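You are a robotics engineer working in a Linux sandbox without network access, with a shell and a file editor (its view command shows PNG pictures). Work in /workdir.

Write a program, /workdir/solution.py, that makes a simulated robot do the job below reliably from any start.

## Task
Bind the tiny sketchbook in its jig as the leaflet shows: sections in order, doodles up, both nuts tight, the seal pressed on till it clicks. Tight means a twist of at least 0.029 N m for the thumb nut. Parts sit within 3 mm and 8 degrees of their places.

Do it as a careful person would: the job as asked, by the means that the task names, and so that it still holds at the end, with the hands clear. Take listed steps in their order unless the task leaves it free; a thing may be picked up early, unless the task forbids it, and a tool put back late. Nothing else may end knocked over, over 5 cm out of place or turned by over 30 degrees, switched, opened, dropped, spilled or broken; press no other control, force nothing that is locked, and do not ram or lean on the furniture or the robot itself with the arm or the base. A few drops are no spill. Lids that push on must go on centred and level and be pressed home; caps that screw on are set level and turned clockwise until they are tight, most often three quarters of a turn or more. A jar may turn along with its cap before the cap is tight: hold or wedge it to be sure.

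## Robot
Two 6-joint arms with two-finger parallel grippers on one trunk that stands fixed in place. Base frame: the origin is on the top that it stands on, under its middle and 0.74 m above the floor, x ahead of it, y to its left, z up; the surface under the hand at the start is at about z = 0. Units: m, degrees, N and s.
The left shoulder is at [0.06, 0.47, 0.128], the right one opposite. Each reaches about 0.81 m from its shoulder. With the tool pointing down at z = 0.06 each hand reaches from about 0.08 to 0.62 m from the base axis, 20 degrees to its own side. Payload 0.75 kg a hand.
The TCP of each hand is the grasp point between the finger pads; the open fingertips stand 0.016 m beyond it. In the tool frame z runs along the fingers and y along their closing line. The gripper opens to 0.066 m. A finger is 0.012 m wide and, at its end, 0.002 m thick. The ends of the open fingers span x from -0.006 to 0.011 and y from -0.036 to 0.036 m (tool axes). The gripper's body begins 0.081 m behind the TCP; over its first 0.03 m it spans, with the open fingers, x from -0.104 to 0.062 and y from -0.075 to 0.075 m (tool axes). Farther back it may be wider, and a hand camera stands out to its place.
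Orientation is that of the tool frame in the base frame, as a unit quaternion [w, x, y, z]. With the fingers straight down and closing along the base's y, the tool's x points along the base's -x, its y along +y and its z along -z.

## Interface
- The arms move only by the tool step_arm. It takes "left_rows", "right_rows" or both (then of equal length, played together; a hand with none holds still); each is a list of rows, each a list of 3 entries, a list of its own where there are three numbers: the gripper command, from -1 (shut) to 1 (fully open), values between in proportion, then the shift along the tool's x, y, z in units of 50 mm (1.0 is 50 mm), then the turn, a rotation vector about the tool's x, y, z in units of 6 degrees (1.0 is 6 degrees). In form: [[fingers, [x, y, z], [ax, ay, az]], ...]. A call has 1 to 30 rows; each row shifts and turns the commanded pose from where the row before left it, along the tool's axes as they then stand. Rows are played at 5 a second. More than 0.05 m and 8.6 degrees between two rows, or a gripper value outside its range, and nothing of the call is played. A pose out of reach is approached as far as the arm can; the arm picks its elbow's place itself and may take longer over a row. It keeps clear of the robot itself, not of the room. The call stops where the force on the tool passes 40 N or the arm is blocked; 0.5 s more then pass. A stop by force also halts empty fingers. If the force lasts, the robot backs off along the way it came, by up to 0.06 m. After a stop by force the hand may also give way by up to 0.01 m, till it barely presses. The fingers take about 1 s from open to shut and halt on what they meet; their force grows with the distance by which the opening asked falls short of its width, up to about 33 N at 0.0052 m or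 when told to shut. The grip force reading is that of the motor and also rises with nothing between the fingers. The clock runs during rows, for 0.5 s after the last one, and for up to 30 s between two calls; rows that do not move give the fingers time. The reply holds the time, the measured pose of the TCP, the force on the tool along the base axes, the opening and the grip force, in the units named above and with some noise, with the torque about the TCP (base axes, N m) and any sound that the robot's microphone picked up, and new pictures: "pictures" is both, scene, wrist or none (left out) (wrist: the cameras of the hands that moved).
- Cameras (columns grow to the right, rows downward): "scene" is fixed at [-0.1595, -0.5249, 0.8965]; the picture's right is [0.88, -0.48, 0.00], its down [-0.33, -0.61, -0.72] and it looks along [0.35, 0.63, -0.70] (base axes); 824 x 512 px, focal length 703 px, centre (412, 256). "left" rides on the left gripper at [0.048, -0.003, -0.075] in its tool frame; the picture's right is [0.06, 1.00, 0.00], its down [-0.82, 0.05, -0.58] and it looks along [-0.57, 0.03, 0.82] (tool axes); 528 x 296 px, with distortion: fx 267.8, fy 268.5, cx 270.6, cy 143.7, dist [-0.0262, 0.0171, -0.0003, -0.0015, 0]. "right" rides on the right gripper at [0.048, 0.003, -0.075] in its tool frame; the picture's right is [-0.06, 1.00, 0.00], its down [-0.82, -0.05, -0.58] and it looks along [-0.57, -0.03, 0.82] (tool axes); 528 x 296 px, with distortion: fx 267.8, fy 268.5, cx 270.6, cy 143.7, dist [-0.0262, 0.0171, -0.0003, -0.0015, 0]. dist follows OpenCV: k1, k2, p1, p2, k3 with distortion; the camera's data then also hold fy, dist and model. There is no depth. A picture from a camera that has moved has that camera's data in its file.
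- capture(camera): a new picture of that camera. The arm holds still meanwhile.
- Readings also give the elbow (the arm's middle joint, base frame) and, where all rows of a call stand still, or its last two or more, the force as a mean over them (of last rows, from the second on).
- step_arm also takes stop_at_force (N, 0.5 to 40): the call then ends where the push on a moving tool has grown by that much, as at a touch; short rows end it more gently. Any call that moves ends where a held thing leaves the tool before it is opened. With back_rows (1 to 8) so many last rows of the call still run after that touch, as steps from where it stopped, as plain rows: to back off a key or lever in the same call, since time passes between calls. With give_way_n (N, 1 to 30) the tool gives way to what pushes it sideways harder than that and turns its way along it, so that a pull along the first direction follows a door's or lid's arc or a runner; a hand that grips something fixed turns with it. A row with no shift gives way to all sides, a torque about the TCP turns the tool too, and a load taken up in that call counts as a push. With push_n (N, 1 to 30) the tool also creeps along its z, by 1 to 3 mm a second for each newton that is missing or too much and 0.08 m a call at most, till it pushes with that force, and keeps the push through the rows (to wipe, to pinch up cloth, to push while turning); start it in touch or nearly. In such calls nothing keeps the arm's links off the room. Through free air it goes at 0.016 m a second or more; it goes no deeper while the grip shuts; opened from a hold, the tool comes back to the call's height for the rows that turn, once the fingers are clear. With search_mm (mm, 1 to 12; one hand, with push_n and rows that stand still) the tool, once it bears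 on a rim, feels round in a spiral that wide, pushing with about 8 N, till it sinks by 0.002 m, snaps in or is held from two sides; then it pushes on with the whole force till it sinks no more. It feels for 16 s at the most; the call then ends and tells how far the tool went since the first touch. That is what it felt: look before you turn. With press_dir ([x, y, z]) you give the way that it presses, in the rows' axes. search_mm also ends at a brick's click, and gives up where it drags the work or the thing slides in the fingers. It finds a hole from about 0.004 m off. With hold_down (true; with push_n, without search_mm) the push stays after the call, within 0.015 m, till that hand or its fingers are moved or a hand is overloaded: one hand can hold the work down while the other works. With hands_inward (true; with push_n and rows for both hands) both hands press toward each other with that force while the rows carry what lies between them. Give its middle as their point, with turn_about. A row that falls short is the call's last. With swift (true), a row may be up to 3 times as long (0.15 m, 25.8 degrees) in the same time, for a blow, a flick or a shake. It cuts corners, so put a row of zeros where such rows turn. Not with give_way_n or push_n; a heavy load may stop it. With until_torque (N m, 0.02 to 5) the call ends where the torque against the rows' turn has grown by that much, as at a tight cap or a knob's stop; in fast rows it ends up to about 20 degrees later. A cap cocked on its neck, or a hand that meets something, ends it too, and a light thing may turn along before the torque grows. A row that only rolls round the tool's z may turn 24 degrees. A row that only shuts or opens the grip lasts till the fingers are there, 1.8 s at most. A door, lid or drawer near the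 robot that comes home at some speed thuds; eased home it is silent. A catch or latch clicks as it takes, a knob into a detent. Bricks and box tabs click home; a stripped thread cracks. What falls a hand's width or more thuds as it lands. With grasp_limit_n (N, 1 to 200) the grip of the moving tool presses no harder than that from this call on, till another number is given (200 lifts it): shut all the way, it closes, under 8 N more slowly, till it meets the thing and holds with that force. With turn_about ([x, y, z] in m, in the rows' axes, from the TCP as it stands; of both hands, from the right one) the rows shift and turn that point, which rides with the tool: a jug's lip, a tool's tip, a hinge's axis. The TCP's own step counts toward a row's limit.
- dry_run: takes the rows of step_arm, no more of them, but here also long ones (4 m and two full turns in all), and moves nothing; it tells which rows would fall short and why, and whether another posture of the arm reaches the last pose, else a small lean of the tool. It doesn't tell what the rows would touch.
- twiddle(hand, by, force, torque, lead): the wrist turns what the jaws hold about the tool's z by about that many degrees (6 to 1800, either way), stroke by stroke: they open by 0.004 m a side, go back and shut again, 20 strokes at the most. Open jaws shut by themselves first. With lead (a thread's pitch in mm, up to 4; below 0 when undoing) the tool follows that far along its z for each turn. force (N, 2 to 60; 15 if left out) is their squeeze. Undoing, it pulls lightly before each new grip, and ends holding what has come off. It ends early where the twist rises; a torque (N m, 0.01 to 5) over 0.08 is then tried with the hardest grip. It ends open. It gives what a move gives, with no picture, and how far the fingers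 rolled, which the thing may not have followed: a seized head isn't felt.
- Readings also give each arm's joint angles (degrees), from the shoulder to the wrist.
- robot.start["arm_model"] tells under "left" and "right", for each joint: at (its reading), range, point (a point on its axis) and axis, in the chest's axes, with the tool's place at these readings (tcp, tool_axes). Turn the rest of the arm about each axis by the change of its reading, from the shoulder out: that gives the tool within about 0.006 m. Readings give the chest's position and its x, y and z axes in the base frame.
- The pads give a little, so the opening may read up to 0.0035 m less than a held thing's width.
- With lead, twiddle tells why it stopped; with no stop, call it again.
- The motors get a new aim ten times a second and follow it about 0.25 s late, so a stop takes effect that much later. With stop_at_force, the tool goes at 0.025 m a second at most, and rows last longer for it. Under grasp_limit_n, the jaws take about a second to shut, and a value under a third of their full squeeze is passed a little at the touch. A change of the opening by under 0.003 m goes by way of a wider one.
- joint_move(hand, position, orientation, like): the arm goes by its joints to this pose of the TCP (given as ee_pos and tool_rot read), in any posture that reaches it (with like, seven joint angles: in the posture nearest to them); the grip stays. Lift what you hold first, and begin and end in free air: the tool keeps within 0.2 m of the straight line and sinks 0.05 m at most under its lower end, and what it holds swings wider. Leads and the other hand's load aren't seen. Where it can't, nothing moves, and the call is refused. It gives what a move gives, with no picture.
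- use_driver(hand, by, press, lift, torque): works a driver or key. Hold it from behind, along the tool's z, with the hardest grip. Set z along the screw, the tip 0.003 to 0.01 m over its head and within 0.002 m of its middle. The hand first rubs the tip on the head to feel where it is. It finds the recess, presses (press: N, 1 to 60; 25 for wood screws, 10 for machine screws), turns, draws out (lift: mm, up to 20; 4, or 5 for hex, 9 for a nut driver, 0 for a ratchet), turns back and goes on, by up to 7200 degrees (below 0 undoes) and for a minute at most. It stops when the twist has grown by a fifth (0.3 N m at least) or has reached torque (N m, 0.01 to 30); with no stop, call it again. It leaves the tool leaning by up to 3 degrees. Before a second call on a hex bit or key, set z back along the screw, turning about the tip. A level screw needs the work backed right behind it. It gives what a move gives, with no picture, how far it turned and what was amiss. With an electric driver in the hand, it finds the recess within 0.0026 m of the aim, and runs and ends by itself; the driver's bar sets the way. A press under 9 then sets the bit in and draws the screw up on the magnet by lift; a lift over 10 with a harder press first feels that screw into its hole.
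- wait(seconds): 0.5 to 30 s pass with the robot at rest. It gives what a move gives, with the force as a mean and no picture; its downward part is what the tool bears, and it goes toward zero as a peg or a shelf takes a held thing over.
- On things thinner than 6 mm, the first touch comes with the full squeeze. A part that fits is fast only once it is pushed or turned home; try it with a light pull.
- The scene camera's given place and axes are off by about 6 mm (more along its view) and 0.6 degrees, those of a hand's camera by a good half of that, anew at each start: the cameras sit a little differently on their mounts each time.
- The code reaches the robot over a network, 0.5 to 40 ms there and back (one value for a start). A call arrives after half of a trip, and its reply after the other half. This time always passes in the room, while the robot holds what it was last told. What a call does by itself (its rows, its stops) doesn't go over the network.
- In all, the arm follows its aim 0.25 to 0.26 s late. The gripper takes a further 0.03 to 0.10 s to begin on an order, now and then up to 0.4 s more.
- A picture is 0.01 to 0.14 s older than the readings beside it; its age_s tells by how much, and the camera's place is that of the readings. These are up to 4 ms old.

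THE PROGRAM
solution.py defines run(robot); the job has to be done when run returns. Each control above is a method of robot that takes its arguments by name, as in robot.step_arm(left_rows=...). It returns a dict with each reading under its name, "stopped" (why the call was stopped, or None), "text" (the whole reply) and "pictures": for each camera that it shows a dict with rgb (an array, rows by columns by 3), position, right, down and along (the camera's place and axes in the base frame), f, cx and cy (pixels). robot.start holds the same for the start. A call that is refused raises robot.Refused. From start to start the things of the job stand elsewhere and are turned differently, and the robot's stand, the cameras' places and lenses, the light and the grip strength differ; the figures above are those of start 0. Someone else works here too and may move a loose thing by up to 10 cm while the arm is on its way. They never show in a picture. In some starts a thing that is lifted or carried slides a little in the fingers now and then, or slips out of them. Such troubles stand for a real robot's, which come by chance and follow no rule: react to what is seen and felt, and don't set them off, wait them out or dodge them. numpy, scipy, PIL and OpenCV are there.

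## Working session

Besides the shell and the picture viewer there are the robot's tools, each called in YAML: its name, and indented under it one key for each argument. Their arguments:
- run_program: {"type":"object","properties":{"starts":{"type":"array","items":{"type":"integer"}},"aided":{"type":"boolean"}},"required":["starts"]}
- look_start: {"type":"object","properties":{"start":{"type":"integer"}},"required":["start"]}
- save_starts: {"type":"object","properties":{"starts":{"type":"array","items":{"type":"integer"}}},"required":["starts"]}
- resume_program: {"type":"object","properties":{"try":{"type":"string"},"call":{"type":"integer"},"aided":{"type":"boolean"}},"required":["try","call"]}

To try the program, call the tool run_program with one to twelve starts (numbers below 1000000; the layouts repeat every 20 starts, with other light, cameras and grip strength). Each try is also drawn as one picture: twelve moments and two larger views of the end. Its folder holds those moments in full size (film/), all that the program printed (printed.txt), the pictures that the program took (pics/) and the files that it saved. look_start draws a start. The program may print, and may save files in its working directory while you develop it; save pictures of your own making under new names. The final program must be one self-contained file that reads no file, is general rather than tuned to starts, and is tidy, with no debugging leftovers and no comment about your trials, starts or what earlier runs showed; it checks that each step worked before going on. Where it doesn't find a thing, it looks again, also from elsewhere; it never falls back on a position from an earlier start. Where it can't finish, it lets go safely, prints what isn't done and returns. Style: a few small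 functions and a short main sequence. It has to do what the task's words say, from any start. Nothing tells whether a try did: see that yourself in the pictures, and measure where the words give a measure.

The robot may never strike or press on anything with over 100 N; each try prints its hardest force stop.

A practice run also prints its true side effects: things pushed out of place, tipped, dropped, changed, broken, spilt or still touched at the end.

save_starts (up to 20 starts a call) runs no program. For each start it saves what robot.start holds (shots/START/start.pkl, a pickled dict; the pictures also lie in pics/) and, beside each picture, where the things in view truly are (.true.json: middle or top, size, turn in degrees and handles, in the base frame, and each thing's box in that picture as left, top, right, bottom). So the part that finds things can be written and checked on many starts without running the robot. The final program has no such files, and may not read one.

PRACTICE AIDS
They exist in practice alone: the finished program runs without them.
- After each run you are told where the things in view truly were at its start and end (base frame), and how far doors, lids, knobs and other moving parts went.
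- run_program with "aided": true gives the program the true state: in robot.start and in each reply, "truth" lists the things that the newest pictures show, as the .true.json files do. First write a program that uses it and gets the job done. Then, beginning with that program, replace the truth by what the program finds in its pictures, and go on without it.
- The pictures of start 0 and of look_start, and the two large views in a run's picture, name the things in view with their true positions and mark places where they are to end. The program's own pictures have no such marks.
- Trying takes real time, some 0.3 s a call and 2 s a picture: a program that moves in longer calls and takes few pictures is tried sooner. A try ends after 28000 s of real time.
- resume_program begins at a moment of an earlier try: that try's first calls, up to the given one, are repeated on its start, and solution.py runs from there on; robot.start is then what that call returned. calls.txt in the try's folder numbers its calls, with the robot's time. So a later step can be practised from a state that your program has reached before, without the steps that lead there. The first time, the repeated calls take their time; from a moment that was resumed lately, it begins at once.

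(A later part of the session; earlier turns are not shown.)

```bash
cd /workdir; sed -n 1,420p solution.py
```

```text
"""Binds the tiny sketchbook in its jig.

The left arm assembles; the right arm passes it what lies beyond its reach. Poses are 4 x 4 matrices in the base
frame. The frame of a part sits in the middle of its underside, with z up and y toward the spine. The frame of a hand
sits between the fingertips, with z up the fingers, x along their closing line and y toward the camera.
"""
from contextlib import contextmanager, suppress

import cv2
import numpy as np
from scipy.optimize import least_squares
from scipy.spatial.transform import Rotation

MM, DEG = 1e-3, np.pi / 180


class Trouble(Exception):
    """A step did not work, but may be tried again."""


class Lost(Exception):
    """The job cannot be finished."""


# ---------------------------------------------------------------- poses

def pose(place=(0, 0, 0), turn=(0, 0, 0)):
    T = np.eye(4)
    T[:3, :3], T[:3, 3] = cv2.Rodrigues(np.array(turn, float))[0], place
    return T


def shift(x=0, y=0, z=0):
    return pose((x, y, z))


def upright(place, yaw=0):
    return pose(place, (0, 0, yaw))


def tipped(x, y=0):
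    """A turn by so many degrees about the level axes."""
    return pose(turn=(x * DEG, y * DEG, 0))


def inverse(T):
    return np.linalg.inv(T)


def apply(T, points):
    return np.asarray(points) @ T[:3, :3].T + T[:3, 3]


def vector(T):
    """The place and the rotation vector of a pose."""
    return np.r_[T[:3, 3], Rotation.from_matrix(T[:3, :3]).as_rotvec()]


def nudge(x):
    return pose(x[:3], x[3:])


def yaw_of(T):
    return np.arctan2(T[1, 0] - T[0, 1], T[0, 0] + T[1, 1])


def tilt_of(T):
    return np.arccos(np.clip(T[2, 2], -1, 1))


def apart(A, B):
    """The distance between two poses along the table."""
    return np.linalg.norm(A[:2, 3] - B[:2, 3])


def wrap(angle):
    return (angle + np.pi) % (2 * np.pi) - np.pi


# ---------------------------------------------------------------- shapes
# Edges are rows of a point and a direction; seen from outside, the thing lies to the left of that direction.

def line(a, b, count):
    a, b = np.array(a, float), np.array(b, float)
    along = (np.arange(count)[:, None] + 0.5) / count
    return np.c_[a + (b - a) * along, np.tile((b - a) / np.linalg.norm(b - a), (count, 1))]


def circle(x, y, z, radius, count, hole=False):
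    angle = 2 * np.pi * np.arange(count) / count
    c, s, sign = np.cos(angle), np.sin(angle), -1 if hole else 1
    return np.c_[x + radius * c, y + radius * s, z + 0 * c, -sign * s, sign * c, 0 * c]


def rectangle(width, depth, z, pitch, y=0, corner=1 * MM):
    w, d = width / 2, depth / 2
    sides = [((corner - w, -d), (w - corner, -d)), ((w, corner - d), (w, d - corner)),
             ((w - corner, d), (corner - w, d)), ((-w, d - corner), (-w, corner - d))]
    return np.vstack([line((a[0], a[1] + y, z), (b[0], b[1] + y, z), max(2, int(np.hypot(*np.subtract(b, a)) / pitch)))
                      for a, b in sides])


def finger_edges(width):
    """The outlines of both fingers in the hand's frame: inner edge, tip, outer edge."""
    edges = []
    for side in (1, -1):
        corners = [[side * (width / 2 + 2.76 * MM), -11 * MM, 30 * MM], [side * width / 2, -0.9 * MM, 0],
                   [side * width / 2, 9.1 * MM, 0], [side * (width / 2 + 2 * MM), 9.1 * MM, 0],
                   [side * (width / 2 + 14.8 * MM), 15.3 * MM, 30 * MM]]
        for i, count in ((0, 14), (1, 8), (3, 14)):
            edges.append(line(corners[i], corners[i + 1], count) * [1, 1, 1, -side, -side, -side])
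    return np.vstack(edges)


JIG_TOP, JIG_BED = 22 * MM, 36 * MM
BAR_Y = 42.4 * MM
JIG_RIM = rectangle(110 * MM, 140.2 * MM, JIG_TOP, 5 * MM, corner=5 * MM)
JIG_PLATE = np.vstack([rectangle(50.7 * MM, 6.2 * MM, JIG_TOP + 0.6 * MM, 2 * MM, BAR_Y), JIG_RIM])
JIG_EDGES = np.vstack([JIG_PLATE, rectangle(44.9 * MM, 39.1 * MM, JIG_BED - 1.5 * MM, 2.5 * MM, corner=3 * MM)])


# ---------------------------------------------------------------- pictures

def spread(side, height, tilt, yaw):
    """How far a pose may be off, in mm and degrees."""
    return np.array([side * MM, side * MM, height * MM, tilt * DEG, tilt * DEG, yaw * DEG])


def chroma(rgb):
    """Red over green, blue over green, and brightness, all as logarithms."""
    r, g, b = np.moveaxis(np.log(np.maximum(rgb, 0) + 3), -1, 0)
    return np.stack([r - g, b - g, (r + g + b) / 3], -1)


def outlines(mask):
    return cv2.findContours(mask.astype(np.uint8), cv2.RETR_EXTERNAL, cv2.CHAIN_APPROX_NONE)[0]


class View:
    """A picture of a hand's camera, and where that camera was."""

    def __init__(self, picture, camera, table=0):
        self.rgb, self.camera = picture["rgb"].astype(np.float32), camera
        self.focal = np.array([picture["f"], picture.get("fy", picture["f"])])
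        self.centre = np.array([picture["cx"], picture["cy"]]) - 0.5
        self.distortion = np.array(picture.get("dist", np.zeros(5)))
        self.tints = (chroma(cv2.GaussianBlur(self.rgb, (0, 0), 0.7)) - table).astype(np.float32)
        self.free = np.ones(self.rgb.shape[:2], np.float32)

    def pixels(self, points):
        P = apply(inverse(self.camera), points)
        x, y = np.moveaxis(np.clip(P[..., :2] / np.maximum(P[..., 2:], 1e-3), -2, 2), -1, 0)
        k1, k2, p1, p2, k3 = self.distortion
        r = x * x + y * y
        gain = 1 + r * (k1 + r * (k2 + r * k3))
        bent = [x * gain + 2 * p1 * x * y + p2 * (r + 2 * x * x), y * gain + p1 * (r + 2 * y * y) + 2 * p2 * x * y]
        return np.stack(bent, -1) * self.focal + self.centre

    def flat(self, pixels):
        """These pixels as an ideal camera of unit focal length would have them."""
        bent = ((np.asarray(pixels, float) - self.centre) / self.focal).reshape(-1, 1, 2)
        return cv2.undistortPoints(bent, np.eye(3), self.distortion).reshape(-1, 2)

    def on_plane(self, pixels, height):
        """Where the rays of these pixels meet a level plane."""
        flat = self.flat(pixels)
        rays, eye = np.c_[flat, np.ones(len(flat))] @ self.camera[:3, :3].T, self.camera[:3, 3]
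        return eye + rays * (height - eye[2]) / np.minimum(rays[:, 2:], -0.05)

    def eye(self, T):
        """The camera's place in the frame of a pose."""
        return apply(inverse(T), self.camera[:3, 3])

    def scale(self, T):
        """Pixels per millimetre at a pose."""
        return self.focal[0] * MM / np.linalg.norm(self.eye(T))

    @staticmethod
    def sample(image, pixels):
        return cv2.remap(image, pixels.astype(np.float32), None, cv2.INTER_CUBIC)

    def hide(self, pixels):
        """Marks the convex hull of these pixels as not to be looked at."""
        hidden = np.zeros(self.free.shape, np.uint8)
        cv2.fillConvexPoly(hidden, cv2.convexHull(pixels.round().astype(np.int32)), 1)
        self.free[cv2.dilate(hidden, np.ones((7, 7))) > 0] = 0

    def seen(self, pixels):
        inside = np.all((pixels > 3) & (pixels < np.array(self.free.shape[::-1]) - 4), axis=-1)
        return inside & (self.sample(self.free, pixels[None])[0] > 0.5)

    def tints_at(self, T, points):
        return self.sample(self.tints, self.pixels(apply(T, points))[None])[0]

    def glares(self, T, points):
        return self.sample(self.rgb, self.pixels(apply(T, points))[None])[0].min(axis=1) > 240

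    def search(self, T, edges, reach, mask=None):
        """Looks across each edge for the nearest strong step: of colour, or out of the mask if one is given."""
        points = apply(T, edges[:, :3])
        at = self.pixels(points)
        along = self.pixels(points + 0.1 * MM * edges[:, 3:] @ T[:3, :3].T) - at
        along /= np.linalg.norm(along, axis=1, keepdims=True) + 1e-9
        out = along[:, ::-1] * [-1, 1]
        offsets = np.arange(-reach - 1, reach + 1.1, 0.5)
        grid = at[:, None] + offsets[:, None] * out[:, None]
        profile = sum(self.sample(self.rgb if mask is None else mask, grid + k * along[:, None]) for k in (-1, 0, 1))
        step = (profile[:, :-2] - profile[:, 2:]) / 3
        step = np.linalg.norm(step, axis=2) if mask is None else 50 * step
        best = np.argmax((step * np.exp(-0.5 * (offsets[1:-1] / reach) ** 2))[:, 1:-1], axis=1) + 1
        a, b, c = (step[np.arange(len(best)), best + k] for k in (-1, 0, 1))
        offset = offsets[best + 1] + 0.5 * np.clip(0.5 * (a - c) / np.minimum(a - 2 * b + c, -1e-6), -1, 1)
        least = 2 if mask is not None else 2 + 0.012 * np.linalg.norm(profile.mean(1), axis=1) / 3
        return at + offset[:, None] * out, out, (b > least) & (b >= np.maximum(a, c)) & self.seen(at)

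    def fit(self, edges, T, doubt, reaches, mask=None, prior=None):
        """Moves a pose till its edges lie on those in the picture. Gives it and a score from 0 to 1."""
        prior = T if prior is None else prior
        for reach in reaches:
            found, out, ok = self.search(T, edges, reach, mask)
            for _ in range(4):
                inside = inverse(self.camera) @ T
                P = apply(inside, edges[:, :3])
                miss = np.sum((self.pixels(apply(T, edges[:, :3])) - found) * out, axis=1)
                slope = np.c_[out, -np.sum(out * P[:, :2], axis=1) / P[:, 2]] * self.focal[0] / P[:, 2:]
                slope = slope @ inside[:3, :3]
                J = np.c_[slope, np.cross(edges[:, :3], slope)]
                weight = ok / (1 + (4 * miss / reach) ** 2) / (0.5 * reach) ** 2
                pull = J.T @ (weight * miss) + vector(inverse(prior) @ T) / doubt ** 2
                T = T @ nudge(-np.linalg.solve(J.T * weight @ J + np.diag(doubt ** -2), pull))
        hits, seen = (np.array([part.mean() for part in np.array_split(flags, 8)])
                      for flags in (ok & (np.abs(miss) < 0.8), self.seen(found)))
        return T, np.exp(np.mean(np.log((hits + 0.05 + 0.1 * (1 - seen)) / (seen + 0.05 + 0.3 * (1 - seen)))))


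# ---------------------------------------------------------------- arms

JOINTS = [0, 1, 3, 4, 5, 6]
TOOL_TO_HAND = np.array([[0, 1, 0, 0], [1, 0, 0, 0], [0, 0, -1, 16 * MM], [0, 0, 0, 1]])
OPEN, ROLL = 66 * MM, 165 * DEG
FRICTION = np.array([0.16, 0.66, 0.48, 0.16, 0.28, 0.24]) * DEG  # how far each joint trails its command


class Arm:
    def __init__(self, robot, side):
        self.robot, self.side = robot, side
        model, chest = robot.start["arm_model"][side], np.array(robot.start["chest position"])
        self.zero, self.limits = np.radians(model["at"])[JOINTS], np.radians(model["range"])[JOINTS]
        self.pivots, self.axes = np.array(model["point"])[JOINTS] + chest, np.array(model["axis"])[JOINTS]
        self.axes /= np.linalg.norm(self.axes, axis=1, keepdims=True)
        self.home = pose(model["tcp"] + chest, Rotation.from_matrix(np.transpose(model["tool_axes"])).as_rotvec())
        self.offsets = np.zeros(6)                           # true joint angles less those read
        self.sag = np.array([[0, -0.75, -0.4, 0, 0, -0.1], [0, -0.37, 0, 0, 0, 0]]) * DEG  # and its growth with reach
        self.nudges = np.tile(1.4 * FRICTION, (2, 1))        # the pulses that just start a joint, down and up
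        self.table = np.zeros(3)                             # the chroma of the table in this arm's camera
        self.opening, self.held, self.span, self.clicked = OPEN, None, 0, False
        self.read(robot.start)
        picture = robot.start["pictures"][side]
        axes = Rotation.from_matrix(np.transpose([picture["right"], picture["down"], picture["along"]]))
        self.mount = inverse(self.hand) @ pose(picture["position"], axes.as_rotvec())
        self.mount_by_fingers(picture)
        self.aim, self.synced = self.slack(self.angles), False
        self.resync()

    def forward(self, angles):
        """The hand's pose at these joint angles, and its Jacobian."""
        T, axes, pivots = np.eye(4), [], []
        for axis, pivot, angle in zip(self.axes, self.pivots, angles - self.zero):
            axes.append(T[:3, :3] @ axis)
            pivots.append(apply(T, pivot))
            T = T @ pose(pivot, axis * angle) @ pose(-pivot)
        T = T @ self.home @ TOOL_TO_HAND
        return T, np.c_[np.cross(axes, T[:3, 3] - pivots), axes].T

    def backward(self, goal, angles=None):
        """The joint angles for a pose of the hand, or None where it has none."""
        if angles is None:
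            bearing = np.arctan2(*(goal[:3, 3] - self.pivots[0])[1::-1])
            sign = np.sign(self.axes[0, 2])
            angles = np.array([sign * bearing, 0.2, 1.8, 0, 1.1, sign * wrap(bearing - yaw_of(goal) + np.pi / 2)])
        for _ in range(40):
            T, J = self.forward(angles)
            miss = np.r_[goal[:3, 3] - T[:3, 3], vector(goal @ inverse(T))[3:]]
            if np.abs(miss).max() < 1e-6:
                return np.r_[angles[:5], wrap(angles[5])]
            step = np.linalg.lstsq(J, miss, rcond=None)[0]
            angles = angles + step * min(1, 0.3 / np.abs(step).max())
        return None

    def reaches(self, *goals):
        margin = np.array([5, 5, 18, 60, 5, 5]) * DEG
        angles = [self.backward(goal) for goal in goals]
        return all(q is not None and np.all((q > self.limits[:, 0] + margin) & (q < self.limits[:, 1] - margin))
                   for q in angles)

    def read(self, reply):
        w, x, y, z = reply[self.side + "_tool_rot"]
        tool = pose(reply[self.side + "_ee_pos"], Rotation.from_quat([x, y, z, w]).as_rotvec())
        self.angles = self.backward(tool @ TOOL_TO_HAND, np.radians(reply[self.side + "_joint angles"])[JOINTS])
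        self.width, self.reply = reply[self.side + "_grip_width"], reply
        self.clicked |= any(sound in str(reply.get("heard")) for sound in ("snap", "click"))

    @property
    def hand(self):
        return self.forward(self.angles + self.offsets)[0]

    @property
    def twist(self):
        """The torque against a clockwise roll."""
        return self.reply[self.side + "_wrist_torque"][2]

    def load(self, angles):
        return np.array([1, (np.linalg.norm((self.forward(angles)[0][:3, 3] - self.pivots[0])[:2]) - 0.35) / 0.1])

    def slack(self, angles):
        """The command that just holds the joints at these angles."""
        return angles + self.load(angles) @ self.sag

    def leaning(self):
        """The command that holds the arm where it is and lets it follow what it holds downward."""
        down = -np.sign(self.forward(self.angles)[1][2, 1]) * np.eye(6)[1]
        return self.slack(self.angles) + FRICTION * down

    def resync(self):
        """Gives the arm an absolute command where it stands, since rows only tell how the command changes."""
        aim = self.slack(self.angles)
        tool = self.forward(aim)[0] @ inverse(TOOL_TO_HAND)
        turn = np.roll(Rotation.from_matrix(tool[:3, :3]).as_quat(), 1)
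        with suppress(self.robot.Refused):
            self.read(self.robot.joint_move(hand=self.side, position=tool[:3, 3].tolist(), orientation=turn.tolist(),
                                            like=self.reply[self.side + "_joint angles"]))
            self.aim, self.synced = aim, True

    def row(self, step):
        return [2 * self.opening / OPEN - 1, (step[:3] / 0.05).tolist(), (step[3:] / (6 * DEG)).tolist()]

    def rows(self, commands):
        tools = [self.forward(q)[0] @ inverse(TOOL_TO_HAND) for q in [self.aim, *commands]]
        return [self.row(vector(inverse(a) @ b)) for a, b in zip(tools, tools[1:])]

    def gets_to(self, goal):
        """Asks the robot whether the arm can go to a pose from here."""
        end = self.backward(goal)
        rows = None if end is None else self.rows(np.linspace(self.aim, end - self.offsets, 13)[1:])
        return end is not None and "fall short" not in self.robot.dry_run(**{self.side + "_rows": rows})["text"]

    def send(self, rows, aim, **options):
        """Plays rows that end at this command. Tells why they were cut short, which leaves the command unknown."""
        self.read(self.robot.step_arm(**{self.side + "_rows": rows}, **options))
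        stopped = self.reply["stopped"] or next((key for key in self.reply if "out of reach" in key), "")
        self.aim, self.synced = (self.angles, False) if stopped else (aim, self.synced)
        return stopped

    def play(self, commands, **options):
        for first in range(0, len(commands), 30):
            some = commands[first:first + 30]
            stopped = self.send(self.rows(some), some[-1], **options)
            if stopped:
                raise Trouble(f"a move of the {self.side} arm ended early ({stopped})")

    def roll_left(self):
        """How far the hand can still roll clockwise."""
        return self.angles[5] + ROLL

    def roll(self, angle, pace, hold):
        """Takes up a command, then rolls the hand clockwise by the last joint alone."""
        count = int(abs(angle) / pace) + 1
        aim = self.backward(self.forward(hold)[0] @ upright((0, 0, 0), -angle), hold - np.eye(6)[5] * angle)
        return self.send(self.rows([hold]) + [self.row(np.eye(6)[5] * angle / count)] * count, aim)

    def push(self, force):
        """Presses along the fingers."""
        self.send([self.row(np.zeros(6))] * 8, self.aim, push_n=force)
        self.aim, self.synced = self.angles, False

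    def move(self, *goals, speed=1.0, learn=True):
        """Goes through these poses, each joint led by its friction, and leaves the joints slack at the last one."""
        commands, start = [], self.angles
        for goal in goals:
            if not self.reaches(goal):
                raise Trouble(f"the {self.side} arm does not reach {goal[:3, 3].round(3)}")
            end = self.backward(goal) - self.offsets
            travel = end - start
            length = max(np.abs(travel).max() / (5 * DEG), *(
                np.linalg.norm(part) / most for q in (start, end)
                for part, most in zip(np.split(self.forward(q)[1] @ travel, 2), (35 * MM, 6.5 * DEG))))
            count = int(length / speed) + 2
            pace = np.minimum(1, np.minimum(np.arange(count), np.arange(count)[::-1]) / 2 + 0.5)
            lead = FRICTION * np.tanh(travel / (0.1 * DEG))
            commands += [self.slack(start + travel * done) + lead for done in np.cumsum(pace) / pace.sum()]
            start = end
        self.play(commands + [commands[-1], self.slack(end)])
        if not self.synced and self.hand[2, 3] > 25 * MM:
            self.resync()
        elif learn:
            self.sag += np.outer(self.load(end) * (0.2, 0.06), (end - self.angles) * (np.abs(travel) > 1 * DEG))

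    def lower(self, goal):
        """Goes down to a pose. Where friction holds the hand short of it, it aims lower by as much."""
        self.move(goal @ shift(z=20 * MM), goal, speed=0.3, learn=False)
        short = self.hand[2, 3] - goal[2, 3]
        if short > 1.5 * MM and self.reply[self.side + "_wrist_force"][2] < 12:
            self.move(shift(z=-short) @ goal, speed=0.3, learn=False)

    def settle(self, goal, point=(0, 0, 0), within=0.4 * MM):
        """Taps the joints with short pulses till a point of the hand is where the goal puts it."""
        tapped, wrist = [0, 1, 2, 5], self.aim[3:5]
        for _ in range(16):
            hand, J = self.forward(self.angles + self.offsets)
            miss, twist = apply(goal, point) - apply(hand, point), wrap(yaw_of(goal) - yaw_of(hand))
            if np.hypot(*miss[:2]) < within and abs(miss[2]) < 2 * within and abs(twist) < within / (30 * MM):
                return
            J = np.vstack([J[:3] + np.cross(J[3:].T, hand[:3, :3] @ point).T, 20 * MM * J[5]])[:, tapped]
            step = np.zeros(6)
            step[tapped] = np.linalg.solve(J, np.r_[miss, 20 * MM * twist])
            step[tapped] *= np.abs(step[tapped]) * np.linalg.norm(J, axis=0) > 0.45 * within
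            way, before, hold = np.sign(step), self.angles, self.slack(self.angles + step)
            which, hold[3:5] = ((way > 0).astype(int), np.arange(6)), wrist
            self.play([hold + way * self.nudges[which], hold])
            short = np.abs(step) - (self.angles - before) * way
```

```bash
cd /workdir; sed -n 420,900p solution.py
```

```text
            short = np.abs(step) - (self.angles - before) * way
            change = np.where(short > 0.8 * np.abs(step), 0.15, np.clip(0.6 * short / FRICTION, -0.3, 0.15))
            self.nudges[which] += np.abs(way) * change * FRICTION
            self.nudges = np.clip(self.nudges, 0.7 * FRICTION, 3 * FRICTION)

    def fingers(self, opening, **options):
        self.opening = opening
        self.play([self.aim], **options)

    def release(self, opening):
        """Stops bearing on things, then opens the fingers."""
        self.play([self.slack(self.angles)])
        self.held = None
        self.fingers(opening)

    def mount_by_fingers(self, picture):
        """Corrects the camera's place on the hand from where the fingers show."""
        view = View(picture, self.mount)
        dark = -np.log(view.rgb.mean(axis=2) + 25)
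        hand, _ = view.fit(finger_edges(self.width), np.eye(4), spread(20, 20, 0.4, 0.4), (25, 16, 10, 6, 3, 2), dark)
        self.mount = inverse(hand) @ self.mount

    def look(self):
        self.play([self.aim], pictures="wrist")
        hand = self.hand
        view = View(self.reply["pictures"][self.side], hand @ self.mount, self.table)
        for finger in np.split(finger_edges(self.width), 2):
            outline = view.pixels(apply(hand, finger[:, :3]))
            ends, roots = outline[[0, -1]], outline[[13, -14]]
            view.hide(np.vstack([outline, ends + 8 * (ends - roots)]))
        return view


# ---------------------------------------------------------------- calibration on the jig

def gaze(arm, eye, target):
    """The pose of the hand that puts its camera at eye, with target just beyond the fingertips in the picture."""
    way = np.subtract(target, eye)
    lean = 28 - np.arctan2(np.hypot(*way[:2]), -way[2]) / DEG
    return upright(eye, np.arctan2(way[1], way[0]) + np.pi / 2) @ tipped(lean) @ pose(-arm.mount[:3, 3])


def blobs(view, mask, height):
    """The patches of a mask as rectangles on a level plane: middle, yaw of the long side, length, width."""
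    for contour in outlines(mask):
        if len(contour) >= 12:
            middle, size, angle = cv2.minAreaRect((view.on_plane(contour[:, 0], height)[:, :2] / MM).astype(np.float32))
            yield np.array(middle) * MM, (angle + 90 * (size[1] > size[0])) * DEG, max(size) * MM, min(size) * MM


def sight_jig(view, expected=None, edges=JIG_EDGES):
    """The jig's pose, looked for about the expected one or else from its red bar, or None."""
    if expected is None:
        r, g, b = np.moveaxis(cv2.GaussianBlur(view.rgb, (0, 0), 0.6) + 4, 2, 0)
        bars = blobs(view, (r > 1.7 * g) & (b > 0.58 * g) & (r > 1.7 * b), JIG_TOP)
        guesses = [upright((*middle, 0), yaw + way) @ shift(y=-BAR_Y) for middle, yaw, length, width in bars
                   for way in (0, np.pi) if 35 * MM < length < 70 * MM and width < 12 * MM]
    else:
        guesses = [expected @ shift(x * MM, y * MM) for x in range(-27, 28, 9) for y in range(-27, 28, 9)]
    fits = [view.fit(edges, T, spread(10, 10, 3, 4), (8, 6, 4, 3, 2, 1.5)) for T in guesses]
    return max(fits + [(None, 0.6)], key=lambda fit: fit[1])[0]


def calibrate(arms, sightings, jig):
    """Fits the joints' offsets and the cameras' mounts to sightings of the jig. Gives the jig's pose."""
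    doubt = np.r_[np.tile(np.r_[[1.5 * DEG] * 6, spread(0.3, 0.3, 0.3, 0.3)], 2), 0.1, 0.1, 0.1]
    placed = lambda x: upright((jig[0, 3] + x[24], jig[1, 3] + x[25], 0), yaw_of(jig) + x[26])

    def misses(x):
        errors, own = [x / doubt], dict(zip(arms, x[:24].reshape(2, 2, 6)))
        for arm, angles, seen in sightings:
            T = inverse(placed(x)) @ arm.forward(angles + own[arm][0])[0] @ nudge(own[arm][1]) @ arm.mount @ seen
            errors.append(vector(T) / spread(0.4, 0.5, 0.2, 0.15) * (0.18 / np.linalg.norm(seen[:3, 3])) ** 2)
        return np.concatenate(errors)

    x = least_squares(misses, np.zeros(27), x_scale=doubt, max_nfev=4).x
    x = least_squares(misses, x, x_scale=doubt, loss="soft_l1", f_scale=2, max_nfev=8).x
    for arm, (offsets, mount) in zip(arms, x[:24].reshape(2, 2, 6)):
        arm.offsets, arm.mount = offsets, nudge(mount) @ arm.mount
    return placed(x)


# ---------------------------------------------------------------- the parts and how they are found

POST_X, POST_Y, POST_TOP = 16 * MM, 17 * MM, 26 * MM
STUD_Y, STUD_TOP = -8 * MM, 6 * MM


def square(reach, pitch=MM):
    """A level grid of points about the origin."""
    x, y = np.meshgrid(*[np.arange(-round(reach / pitch), round(reach / pitch) + 1) * pitch] * 2)
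    return np.dstack([x, y, 0 * x])


def patch(xs, ys, z):
    return np.array([[x * MM, y * MM, z] for x in xs for y in ys])


def near(tints, hue, tolerance):
    return np.exp(-0.5 * np.sum((tints[..., :2] - hue) ** 2, -1) / tolerance ** 2)


class Grip:
    """A way to hold a part: the width between the fingers, and the hand's pose in the part's frame.

    The part can be put into the book from a final grip; the others serve to pass it on.
    """

    def __init__(self, span, yaw, place, back=0, lean=0, final=True, slide=0):
        self.span, self.opening = span, min(OPEN, span + 14 * MM)
        self.lean, self.final = lean, final and not lean and not slide
        self.pose = upright(np.array(place) * MM, yaw * DEG) @ shift(y=slide * MM) @ tipped(lean) @ shift(y=-back * MM)


class Part:
    """Something to be bound in. Colours are chroma over that of the table."""
    turns, doubt, variants = [0], spread(10, 6, 0.1, 0.01), [np.eye(4)]
    least_seen, least_like, least_score, tries = 0.975, 0.1, 0.35, 8

    def __init__(self, name, size, holes=(), hole_y=0):
        self.name, self.hole_y = name, hole_y * MM
        self.width, self.depth, self.height = np.array(size) * MM
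        self.holes, self.round = [x * MM for x in holes], size[0] == size[1]

    def grips(self):
        """In the middle of the pads to pass it on, on the hand's axis to put it in, and leaning clear of things."""
        return [Grip(self.width, yaw, (0, 0, 2), back, lean, back == self.back) for yaw in range(0, 360, 30)
                for back, lean in ((4, 0), (self.back, 0), (4, 25), (4, -25), (6, 15))]

    def outline(self, eye):
        return rectangle(self.width, self.depth, self.height, 3 * MM, corner=3 * MM)

    def marks(self, eye):
        return np.vstack([circle(x, self.hole_y, self.height, 2.35 * MM, 16, hole=True) for x in self.holes])

    def edges(self, eye):
        return np.vstack([self.outline(eye), self.marks(eye)])

    def tone(self, tints):
        return tints[..., 2]

    def stencil(self, x, y):
        """Where the tone is high, and where it is low."""
        reach = np.min([np.hypot(x - hole, y) for hole in self.holes], 0)
        return (reach > 2.8 * MM) & (reach < 4.6 * MM), reach < 1.8 * MM

    def likeness(self, plan, seen, yaw):
        """How well the part, turned by yaw, matches each spot of a plan view of the tone."""
        x, y, _ = np.moveaxis(apply(upright((0, 0, 0), -yaw), square(38 * MM)), -1, 0)
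        high, low = (region / region.sum() for region in self.stencil(x, y))
        return cv2.filter2D(plan, -1, high - low) * (cv2.filter2D(seen, -1, high + low) > 2 * self.least_seen)

    def could_be(self, view, T):
        """Brass is yellow, or white where it mirrors the light."""
        ring = np.vstack([circle(x, 0, self.height, 3.7 * MM, 8)[:, :3] for x in self.holes])
        return np.mean((view.tints_at(T, ring) @ [0, 1, -0.5] < -0.15) | view.glares(T, ring)) > 0.45

    def looks_right(self, view, T):
        return self.could_be(view, T)

    def refine(self, view, T, doubt, prior):
        """Fits the part to the picture. Gives its pose and a score."""
        T, _ = view.fit(self.edges(view.eye(T)), T, doubt, [view.scale(T) + 1], prior=prior)
        return view.fit(self.edges(view.eye(T)), T, doubt, (2, 1.5), prior=prior)

    def rating(self, view, T, score):
        return score * (1 if self.looks_right(view, T) else 0.5)

    def fit_near(self, view, guess):
        return best_fit(view, self, guess @ np.array(self.variants), self.doubt)


class Strip(Part):
    turns, doubt, least_score = np.arange(0, 180, 6) * DEG, spread(10, 6, 1, 15), 0.6
    variants = [upright((0, y * MM, 0), yaw * DEG) for y, yaw in ((0, 0), (2.5, 9), (2.5, -9), (-2.5, 9), (-2.5, -9))]

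    def grips(self):
        return ([Grip(self.width, yaw, (0, 0, z), 3) for z in (-1.5, 0.3) for yaw in (0, 180)]
                + [Grip(self.width, yaw, (0, 0, 0.3), back, lean)
                   for back, lean in ((4, 25), (4, -25), (7, 14)) for yaw in (0, 180)]
                + [Grip(self.depth, yaw, (x, 0, 0.3), 4, lean, final=False)
                   for lean in (0, 25, -25) for x in (0, -12, 12) for yaw in (90, -90)])


class Nut(Part):
    back, variants = 0, [shift(y=y * MM) for y in (0, -2, 2, -4, 4)]

    def outline(self, eye):
        return circle(0, 0, self.height, 5.75 * MM, 24)

    def marks(self, eye):
        return circle(0, 0, self.height, 1.85 * MM, 16, hole=True)

    def looks_right(self, view, T):
        """Its hole is darker than its face."""
        face, hole = (np.median(view.tints_at(T, circle(0, 0, self.height, radius * MM, 12)[:, :3])[:, 2])
                      for radius in (3.4, 0.9))
        return self.could_be(view, T) and face > hole + 0.25


class Seal(Part):
    back, least_like, variants = 2, 0.4, Nut.variants[:3]

    def outline(self, eye):
        rim = circle(0, 0, 6.5 * MM, 6 * MM, 48)
        return rim[rim[:, :2] @ eye[:2] < 1 * MM * np.linalg.norm(eye[:2])]

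    def refine(self, view, T, doubt, prior):
        """Against a coloured ground, its rim is where the grey ends."""
        grey = -3 * np.abs(view.tints[..., 1] - 0.06) * np.exp(view.tints[..., 2])
        return view.fit(self.outline(view.eye(T)), T, doubt, np.array([3, 1.5, 0.4]) * view.scale(T) + 1, grey)

    @staticmethod
    def roundness(plan, pitch):
        """Chrome takes on the look of what is around it, but its edges run in circles, on all sides of its middle."""
        slope = np.dot(np.dstack(np.gradient(plan, pitch / MM)), [1j, 1]) ** 2
        ring = np.dot(square(7 * MM, pitch), [1, 1j, 0])
        scores = []
        for side in range(-4, 4):
            sector = (np.angle(ring) // (np.pi / 4) == side) & (np.abs(np.abs(ring) - 5.2 * MM) < 1.6 * MM)
            radial = np.exp(2j * np.angle(ring)) * sector / sector.sum()
            x, y, whole = (cv2.filter2D(of(slope).copy(), -1, of(radial).copy()) for of in (np.real, np.imag, np.abs))
            scores.append(np.clip((x + y) / (whole + 0.002), 0.05, 1))
        return np.exp(np.mean(np.log(scores), 0))

    def likeness(self, plan, seen, yaw):
        return self.roundness(plan, MM) * cv2.erode(seen, np.ones((17, 17)))

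    def fit_near(self, view, guess):
        spots = apply(guess, square(10 * MM, 0.4 * MM))
        plan = view.sample(view.tints[..., 2], view.pixels(spots + (0, 0, 7 * MM)))
        scores = self.roundness(plan, 0.4 * MM)[18:-18, 18:-18]
        return shift(*spots[18:-18, 18:-18].reshape(-1, 3)[scores.argmax()]), scores.max()

    def could_be(self, view, T):
        dome = view.tints_at(T, circle(0, 0, 7.5 * MM, 2 * MM, 12)[:, :3]).mean(0)
        return np.hypot(*(dome[:2] - (0, 0.06))) < 0.17


class Page(Part):
    turns, doubt = np.arange(0, 180, 12) * DEG, spread(10, 8, 0.3, 15)
    variants = [upright((0, 0, 0), k * np.pi / 2) for k in range(4)]
    least_seen, least_like, tries = 0.75, 0.25, 2

    def __init__(self, name, colour):
        super().__init__(name, (45, 41.2, 1.6), (-16, 16), 16)
        self.colour = np.array(colour)

    def grips(self):
        """Fingers that lean meet it with the lowest corner of their pads."""
        return [Grip(self.depth if yaw % 180 else self.width, yaw, (0, 0, z), back, lean, yaw == 0, slide)
                for z in (-2, 0.3) for lean, back in ((0, 2), (15, 0), (-15, 8), (30, 0), (-30, 8))
                for slide in (0, -13, 9) for yaw in (0, 180, 90, -90)]

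    def tone(self, tints):
        return near(tints, self.colour, 0.05 + 0.25 * np.hypot(*self.colour))

    def stencil(self, x, y):
        out = np.maximum(np.abs(x) - self.width / 2, np.abs(y) - self.depth / 2)
        return (out < -0.5 * MM) & (out > -4 * MM), (out > MM) & (out < 4 * MM)

    def refine(self, view, T, doubt, prior):
        """A plate is first fitted to where its colour ends."""
        reaches, tone = np.array([4, 2]) * view.scale(T) + 1, self.tone(view.tints).astype(np.float32)
        return super().refine(view, view.fit(self.outline(view.eye(T)), T, doubt, reaches, tone)[0], doubt, prior)

    def margin(self, view, T):
        return view.tints_at(T, rectangle(self.width - 4 * MM, self.depth - 4 * MM, self.height, 4 * MM)[:, :3])

    def could_be(self, view, T):
        return self.tone(self.margin(view, T)).mean() > 0.35

    def looks_right(self, view, T):
        """Both of its holes must stand out."""
        ring = lambda x, radius: view.tints_at(T, circle(x, self.hole_y, self.height, radius * MM, 8)[:, :3])
        return all(np.linalg.norm(ring(x, 1.4) - ring(x, 3.5).mean(0), axis=1).mean() > 0.15 for x in self.holes)

    def rating(self, view, T, score):
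        sunk = T[2, 3] < self.depth / 2 * np.sin(tilt_of(T)) - 5 * MM
        return super().rating(view, T, score) * self.could_be(view, T) * (0.7 if sunk else 1)

    def by_corners(self, view, guess):
        """The poses that put its corners on those of the patch of its colour near a guess."""
        window = np.zeros(view.free.shape, np.uint8)
        cv2.fillConvexPoly(window, view.pixels(apply(guess, circle(0, 0, 0, 45 * MM, 16)[:, :3])).astype(np.int32), 1)
        mask = cv2.drawContours(0 * window, outlines(window * (self.tone(view.tints) > 0.5)), -1, 1, cv2.FILLED)
        brush = cv2.getStructuringElement(cv2.MORPH_ELLIPSE, [int(8 * view.scale(guess)) | 1] * 2)
        hull = max(map(cv2.convexHull, outlines(cv2.morphologyEx(mask, cv2.MORPH_OPEN, brush))),
                   key=cv2.contourArea, default=[])
        if len(hull) < 6:
            return []
        seen = view.flat(cv2.approxPolyN(hull.astype(np.float32), 4).reshape(-1, 2))
        corners = np.array([[-1, -1, 0], [-1, 1, 0], [1, 1, 0], [1, -1, 0]]) * (self.width / 2, self.depth / 2, 0)
        found = [cv2.solvePnPGeneric(np.roll(corners, k, 0), seen, np.eye(3), None, flags=cv2.SOLVEPNP_IPPE)
                 for k in range(4) if len(seen) == 4]
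        poses = [view.camera @ pose(place.ravel(), turn.ravel()) @ shift(z=-self.height)
                 for _, turns, places, _ in found for turn, place in zip(turns, places)]
        return [T for T in poses if tilt_of(T) < 70 * DEG and -0.02 < T[2, 3] < 0.08]

    def fit_near(self, view, guess):
        """A plate may lie aslant on other things."""
        T, score = super().fit_near(view, guess)
        if score < 0.85:
            starts = [guess @ turn @ tipped(x, y) for turn in self.variants for x in (-18, 0, 18) for y in (-18, 0, 18)]
            slant, better = best_fit(view, self, starts + self.by_corners(view, guess), spread(10, 8, 8, 15))
            if better > score + (0.08 if tilt_of(slant) > 6 * DEG else 0.2):
                return slant, better
        return T, score


class GreyPage(Page):
    least_like, tries = 0.08, 3

    def is_painted(self, view, T):
        """White and grey have one hue, but the face of the white section is painted blue."""
        face = view.tints_at(T, patch(range(-9, 10, 3), range(-9, 10, 3), self.height))
        return np.median(face[:, 0]) < np.median(self.margin(view, T)[:, 0]) - 0.08 and np.median(face[:, 1]) > 0

    def could_be(self, view, T):
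        return super().could_be(view, T) and not self.is_painted(view, T)


class WhitePage(GreyPage):
    def tone(self, tints):
        """From the table it differs mainly in being lighter."""
        return near(tints, self.colour, 0.1) * np.exp(np.clip(tints[..., 2], -1, 1))

    def could_be(self, view, T):
        return near(np.median(self.margin(view, T), 0), self.colour, 0.1) > 0.7 and self.is_painted(view, T)


class FrontCover(Page):
    def __init__(self, name):
        Part.__init__(self, name, (49.8, 43.8, 2), (-16, 16), 17)

    def walled(self, edges, eye):
        """The cover is dark all over: where a wall faces the eye, what shows is the foot of that wall."""
        facing = np.sum(edges[:, [4, 3]] * [1, -1] * (eye[:2] - edges[:, :2]), 1) > 0
        return edges - np.outer(facing, [0, 0, self.height, 0, 0, 0])

    def outline(self, eye):
        return self.walled(super().outline(eye), eye)

    def marks(self, eye):
        return self.walled(super().marks(eye), eye)

    def tone(self, tints):
        red, blue = tints[..., 0], tints[..., 1]
        return np.clip(np.min([4 * (red + blue) - 1, 6 * (blue - red), 12 * red], 0), 0, 1)

    def looks_right(self, view, T):
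        return self.tone(view.tints_at(T, patch((-9, 0, 9), (-8,), STUD_TOP - MM))) @ [1, -2, 1] > 1


class BackCover(FrontCover):
    def grips(self):
        """Across both posts if that can be done, else by one."""
        both = [Grip(36 * MM, yaw, (0, 17, 12), 3, lean) for lean in (0, 15, -15, 30, -30) for yaw in (0, 180)]
        return both + [Grip(4 * MM, yaw, (x, 17, 15), 3, lean, final=False)
                       for lean in (20, -20, 35, -35) for yaw in range(0, 360, 30) for x in (-16, 16)]

    def marks(self, eye):
        """The flanks and tips of the posts."""
        corners = [(2 * MM, 0, 17 * MM), (2 * MM, 0, 23 * MM), (1 * MM, 0, POST_TOP)]
        flank = np.vstack([line(*corners[:2], 4), line(*corners[1:], 2)])
        post = np.vstack([flank, flank * [-1, 1, 1, 1, -1, -1], circle(0, 0, POST_TOP, 1 * MM, 12)[2:5]])
        frames = [upright((x, POST_Y, 0), np.arctan2(eye[1] - POST_Y, eye[0] - x) + np.pi / 2) for x in self.holes]
        return np.vstack([np.c_[apply(T, post[:, :3]), post[:, 3:] @ T[:3, :3].T] for T in frames])

    def looks_right(self, view, T):
        return np.all(view.tints_at(T, patch((-16, 16), (17,), 21 * MM))[:, 1] < -0.1)

    def fit_near(self, view, guess):
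        """It is not where the front cover fits, stud and all."""
        if any(Part.fit_near(FRONT, view, T)[1] > 0.5 for T in guesses(FRONT, view, guess[:3, 3], 0.025)[:2]):
            return guess, 0
        return super().fit_near(view, guess)


PAGES = [WhitePage("white section", (0.015, 0.06)), Page("pink section", (0.48, 0.26)),
         Page("blue section", (-0.40, 0.47)), Page("yellow section", (0.11, -0.89)),
         Page("green section", (-0.45, -0.28)), Page("orange section", (0.50, -0.53)),
         GreyPage("grey section", (0, 0.125))]
BACK, FRONT = BackCover("back cover"), FrontCover("front cover")
STRIP = Strip("spine strip", (45.8, 9.4, 3), (-16, 16))
NUT, SEAL = Nut("thumb nut", (12, 12, 9), [0]), Seal("seal", (12, 12, 8))


def guesses(part, view, middle, radius):
    """Level poses, within a radius of a point, at which the picture is most like the part."""
    spots = square(radius + 35 * MM)
    pixels = view.pixels(middle + spots + (0, 0, part.height))
    seen = (view.sample(view.free, pixels) > 0.9).astype(np.float32)
    plan = view.sample(part.tone(view.tints).astype(np.float32), pixels) * seen
    scores = [part.likeness(plan, seen, yaw) for yaw in part.turns]
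    best, turn = np.max(scores, 0) * (np.linalg.norm(spots, axis=2) < radius), np.argmax(scores, 0)
    peaks = np.flatnonzero((best == cv2.dilate(best, np.ones((9, 9)))) & (best > part.least_like))
    poses = [upright(middle + spots.reshape(-1, 3)[i], part.turns[turn.flat[i]])
             for i in peaks[np.argsort(-best.flat[peaks])][:60]]
    return [T for T in poses if part.could_be(view, T)]


def best_fit(view, part, starts, doubt):
    fits = [part.refine(view, start, doubt, start) for start in starts]
    return max([(T, part.rating(view, T, score)) for T, score in fits], key=lambda fit: fit[1])


def spot(part, view, middle, radius, expected=None):
    """The fits of a part within a radius of a point, the best first."""
    fits = [part.fit_near(view, guess) for guess in guesses(part, view, middle, radius)[:part.tries]]
    if expected is not None:
        fits.append(best_fit(view, part, [expected], spread(5, 5, 5, 5) if tilt_of(expected) > 3 * DEG else part.doubt))
    return sorted(fits, key=lambda fit: -fit[1])


# ---------------------------------------------------------------- finding and fetching

HANDOVER = np.array([0.165, 0.08, 0])
PEDESTAL = 15 * MM


def survey_pose(x, y):
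    """A pose for looking at the table ahead of a place. Near the trunk, the hand leans rather than coming closer."""
    return upright((max(x, 0.16), y, 0.2), np.pi / 2) @ tipped(15 + 250 * max(0, 0.16 - x))


def at_height(T, z):
    return upright((T[0, 3], T[1, 3], z), yaw_of(T))


def alike(A, B):
    return np.all(np.abs(vector(inverse(A) @ B)) < spread(6, 6, 10, 20))


def lifted(part, T):
    """A part's pose once it is clear of what it lay on."""
    return shift(z=20 * MM + part.depth * np.sin(tilt_of(T))) @ T


def finger_points(span, opening):
    """Points of the room that the fingers sweep through between two widths, in the hand's frame."""
    return np.array([[side * x, y, z] for z in np.arange(0, 41, 5) * MM for side in (1, -1)
                     for x in np.linspace(span / 2 - MM, opening / 2 + 2 * MM + 0.43 * z, 5)
                     for y in np.linspace(-MM - 0.34 * z, 9 * MM + 0.21 * z, 5)])


def crossing(eyes, points):
    """The point nearest to the rays from these eyes through these points."""
    rays = [(point - eye) / np.linalg.norm(point - eye) for eye, point in zip(eyes, points)]
    across = [np.eye(3) - np.outer(ray, ray) for ray in rays]
    return np.linalg.solve(sum(across), sum(A @ eye for A, eye in zip(across, eyes)))


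class Bench:
    """Both arms, the jig with the book in it, and what is known about where the parts lie."""

    def __init__(self, robot):
        self.left, self.right = Arm(robot, "left"), Arm(robot, "right")
        self.jig = self.book = None   # the book's frame is that of the back cover
        self.stud = None              # the tip of the stud on the front cover
        self.stack = []               # the parts that lie on the jig's bed, from the lowest up
        self.areas, self.surveys = [], 0
        self.hint = None              # where the wanted part was last
        self.nuts = 0                 # how many are tight
        self.failed = []              # poses of a hand in which it got nothing

    @property
    def level(self):
        return sum(part.height for part in self.stack)

    @property
    def seats(self):
        """Where the posts come out of the stack."""
        return [self.book @ shift(x, POST_Y, self.level) for x in (POST_X, -POST_X)]

    def may_take(self, T):
        """What sits on a post stays there. What shows far from the jig, or on the leaflet behind it, is no part."""
        on_post = STRIP in self.stack and any(apart(T, seat) < 12 * MM for seat in self.seats)
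        return T[0, 3] < self.jig[0, 3] + 0.2 and apart(T, self.jig) < 0.47 and not on_post

    def over_jig(self, points, margin=0):
```

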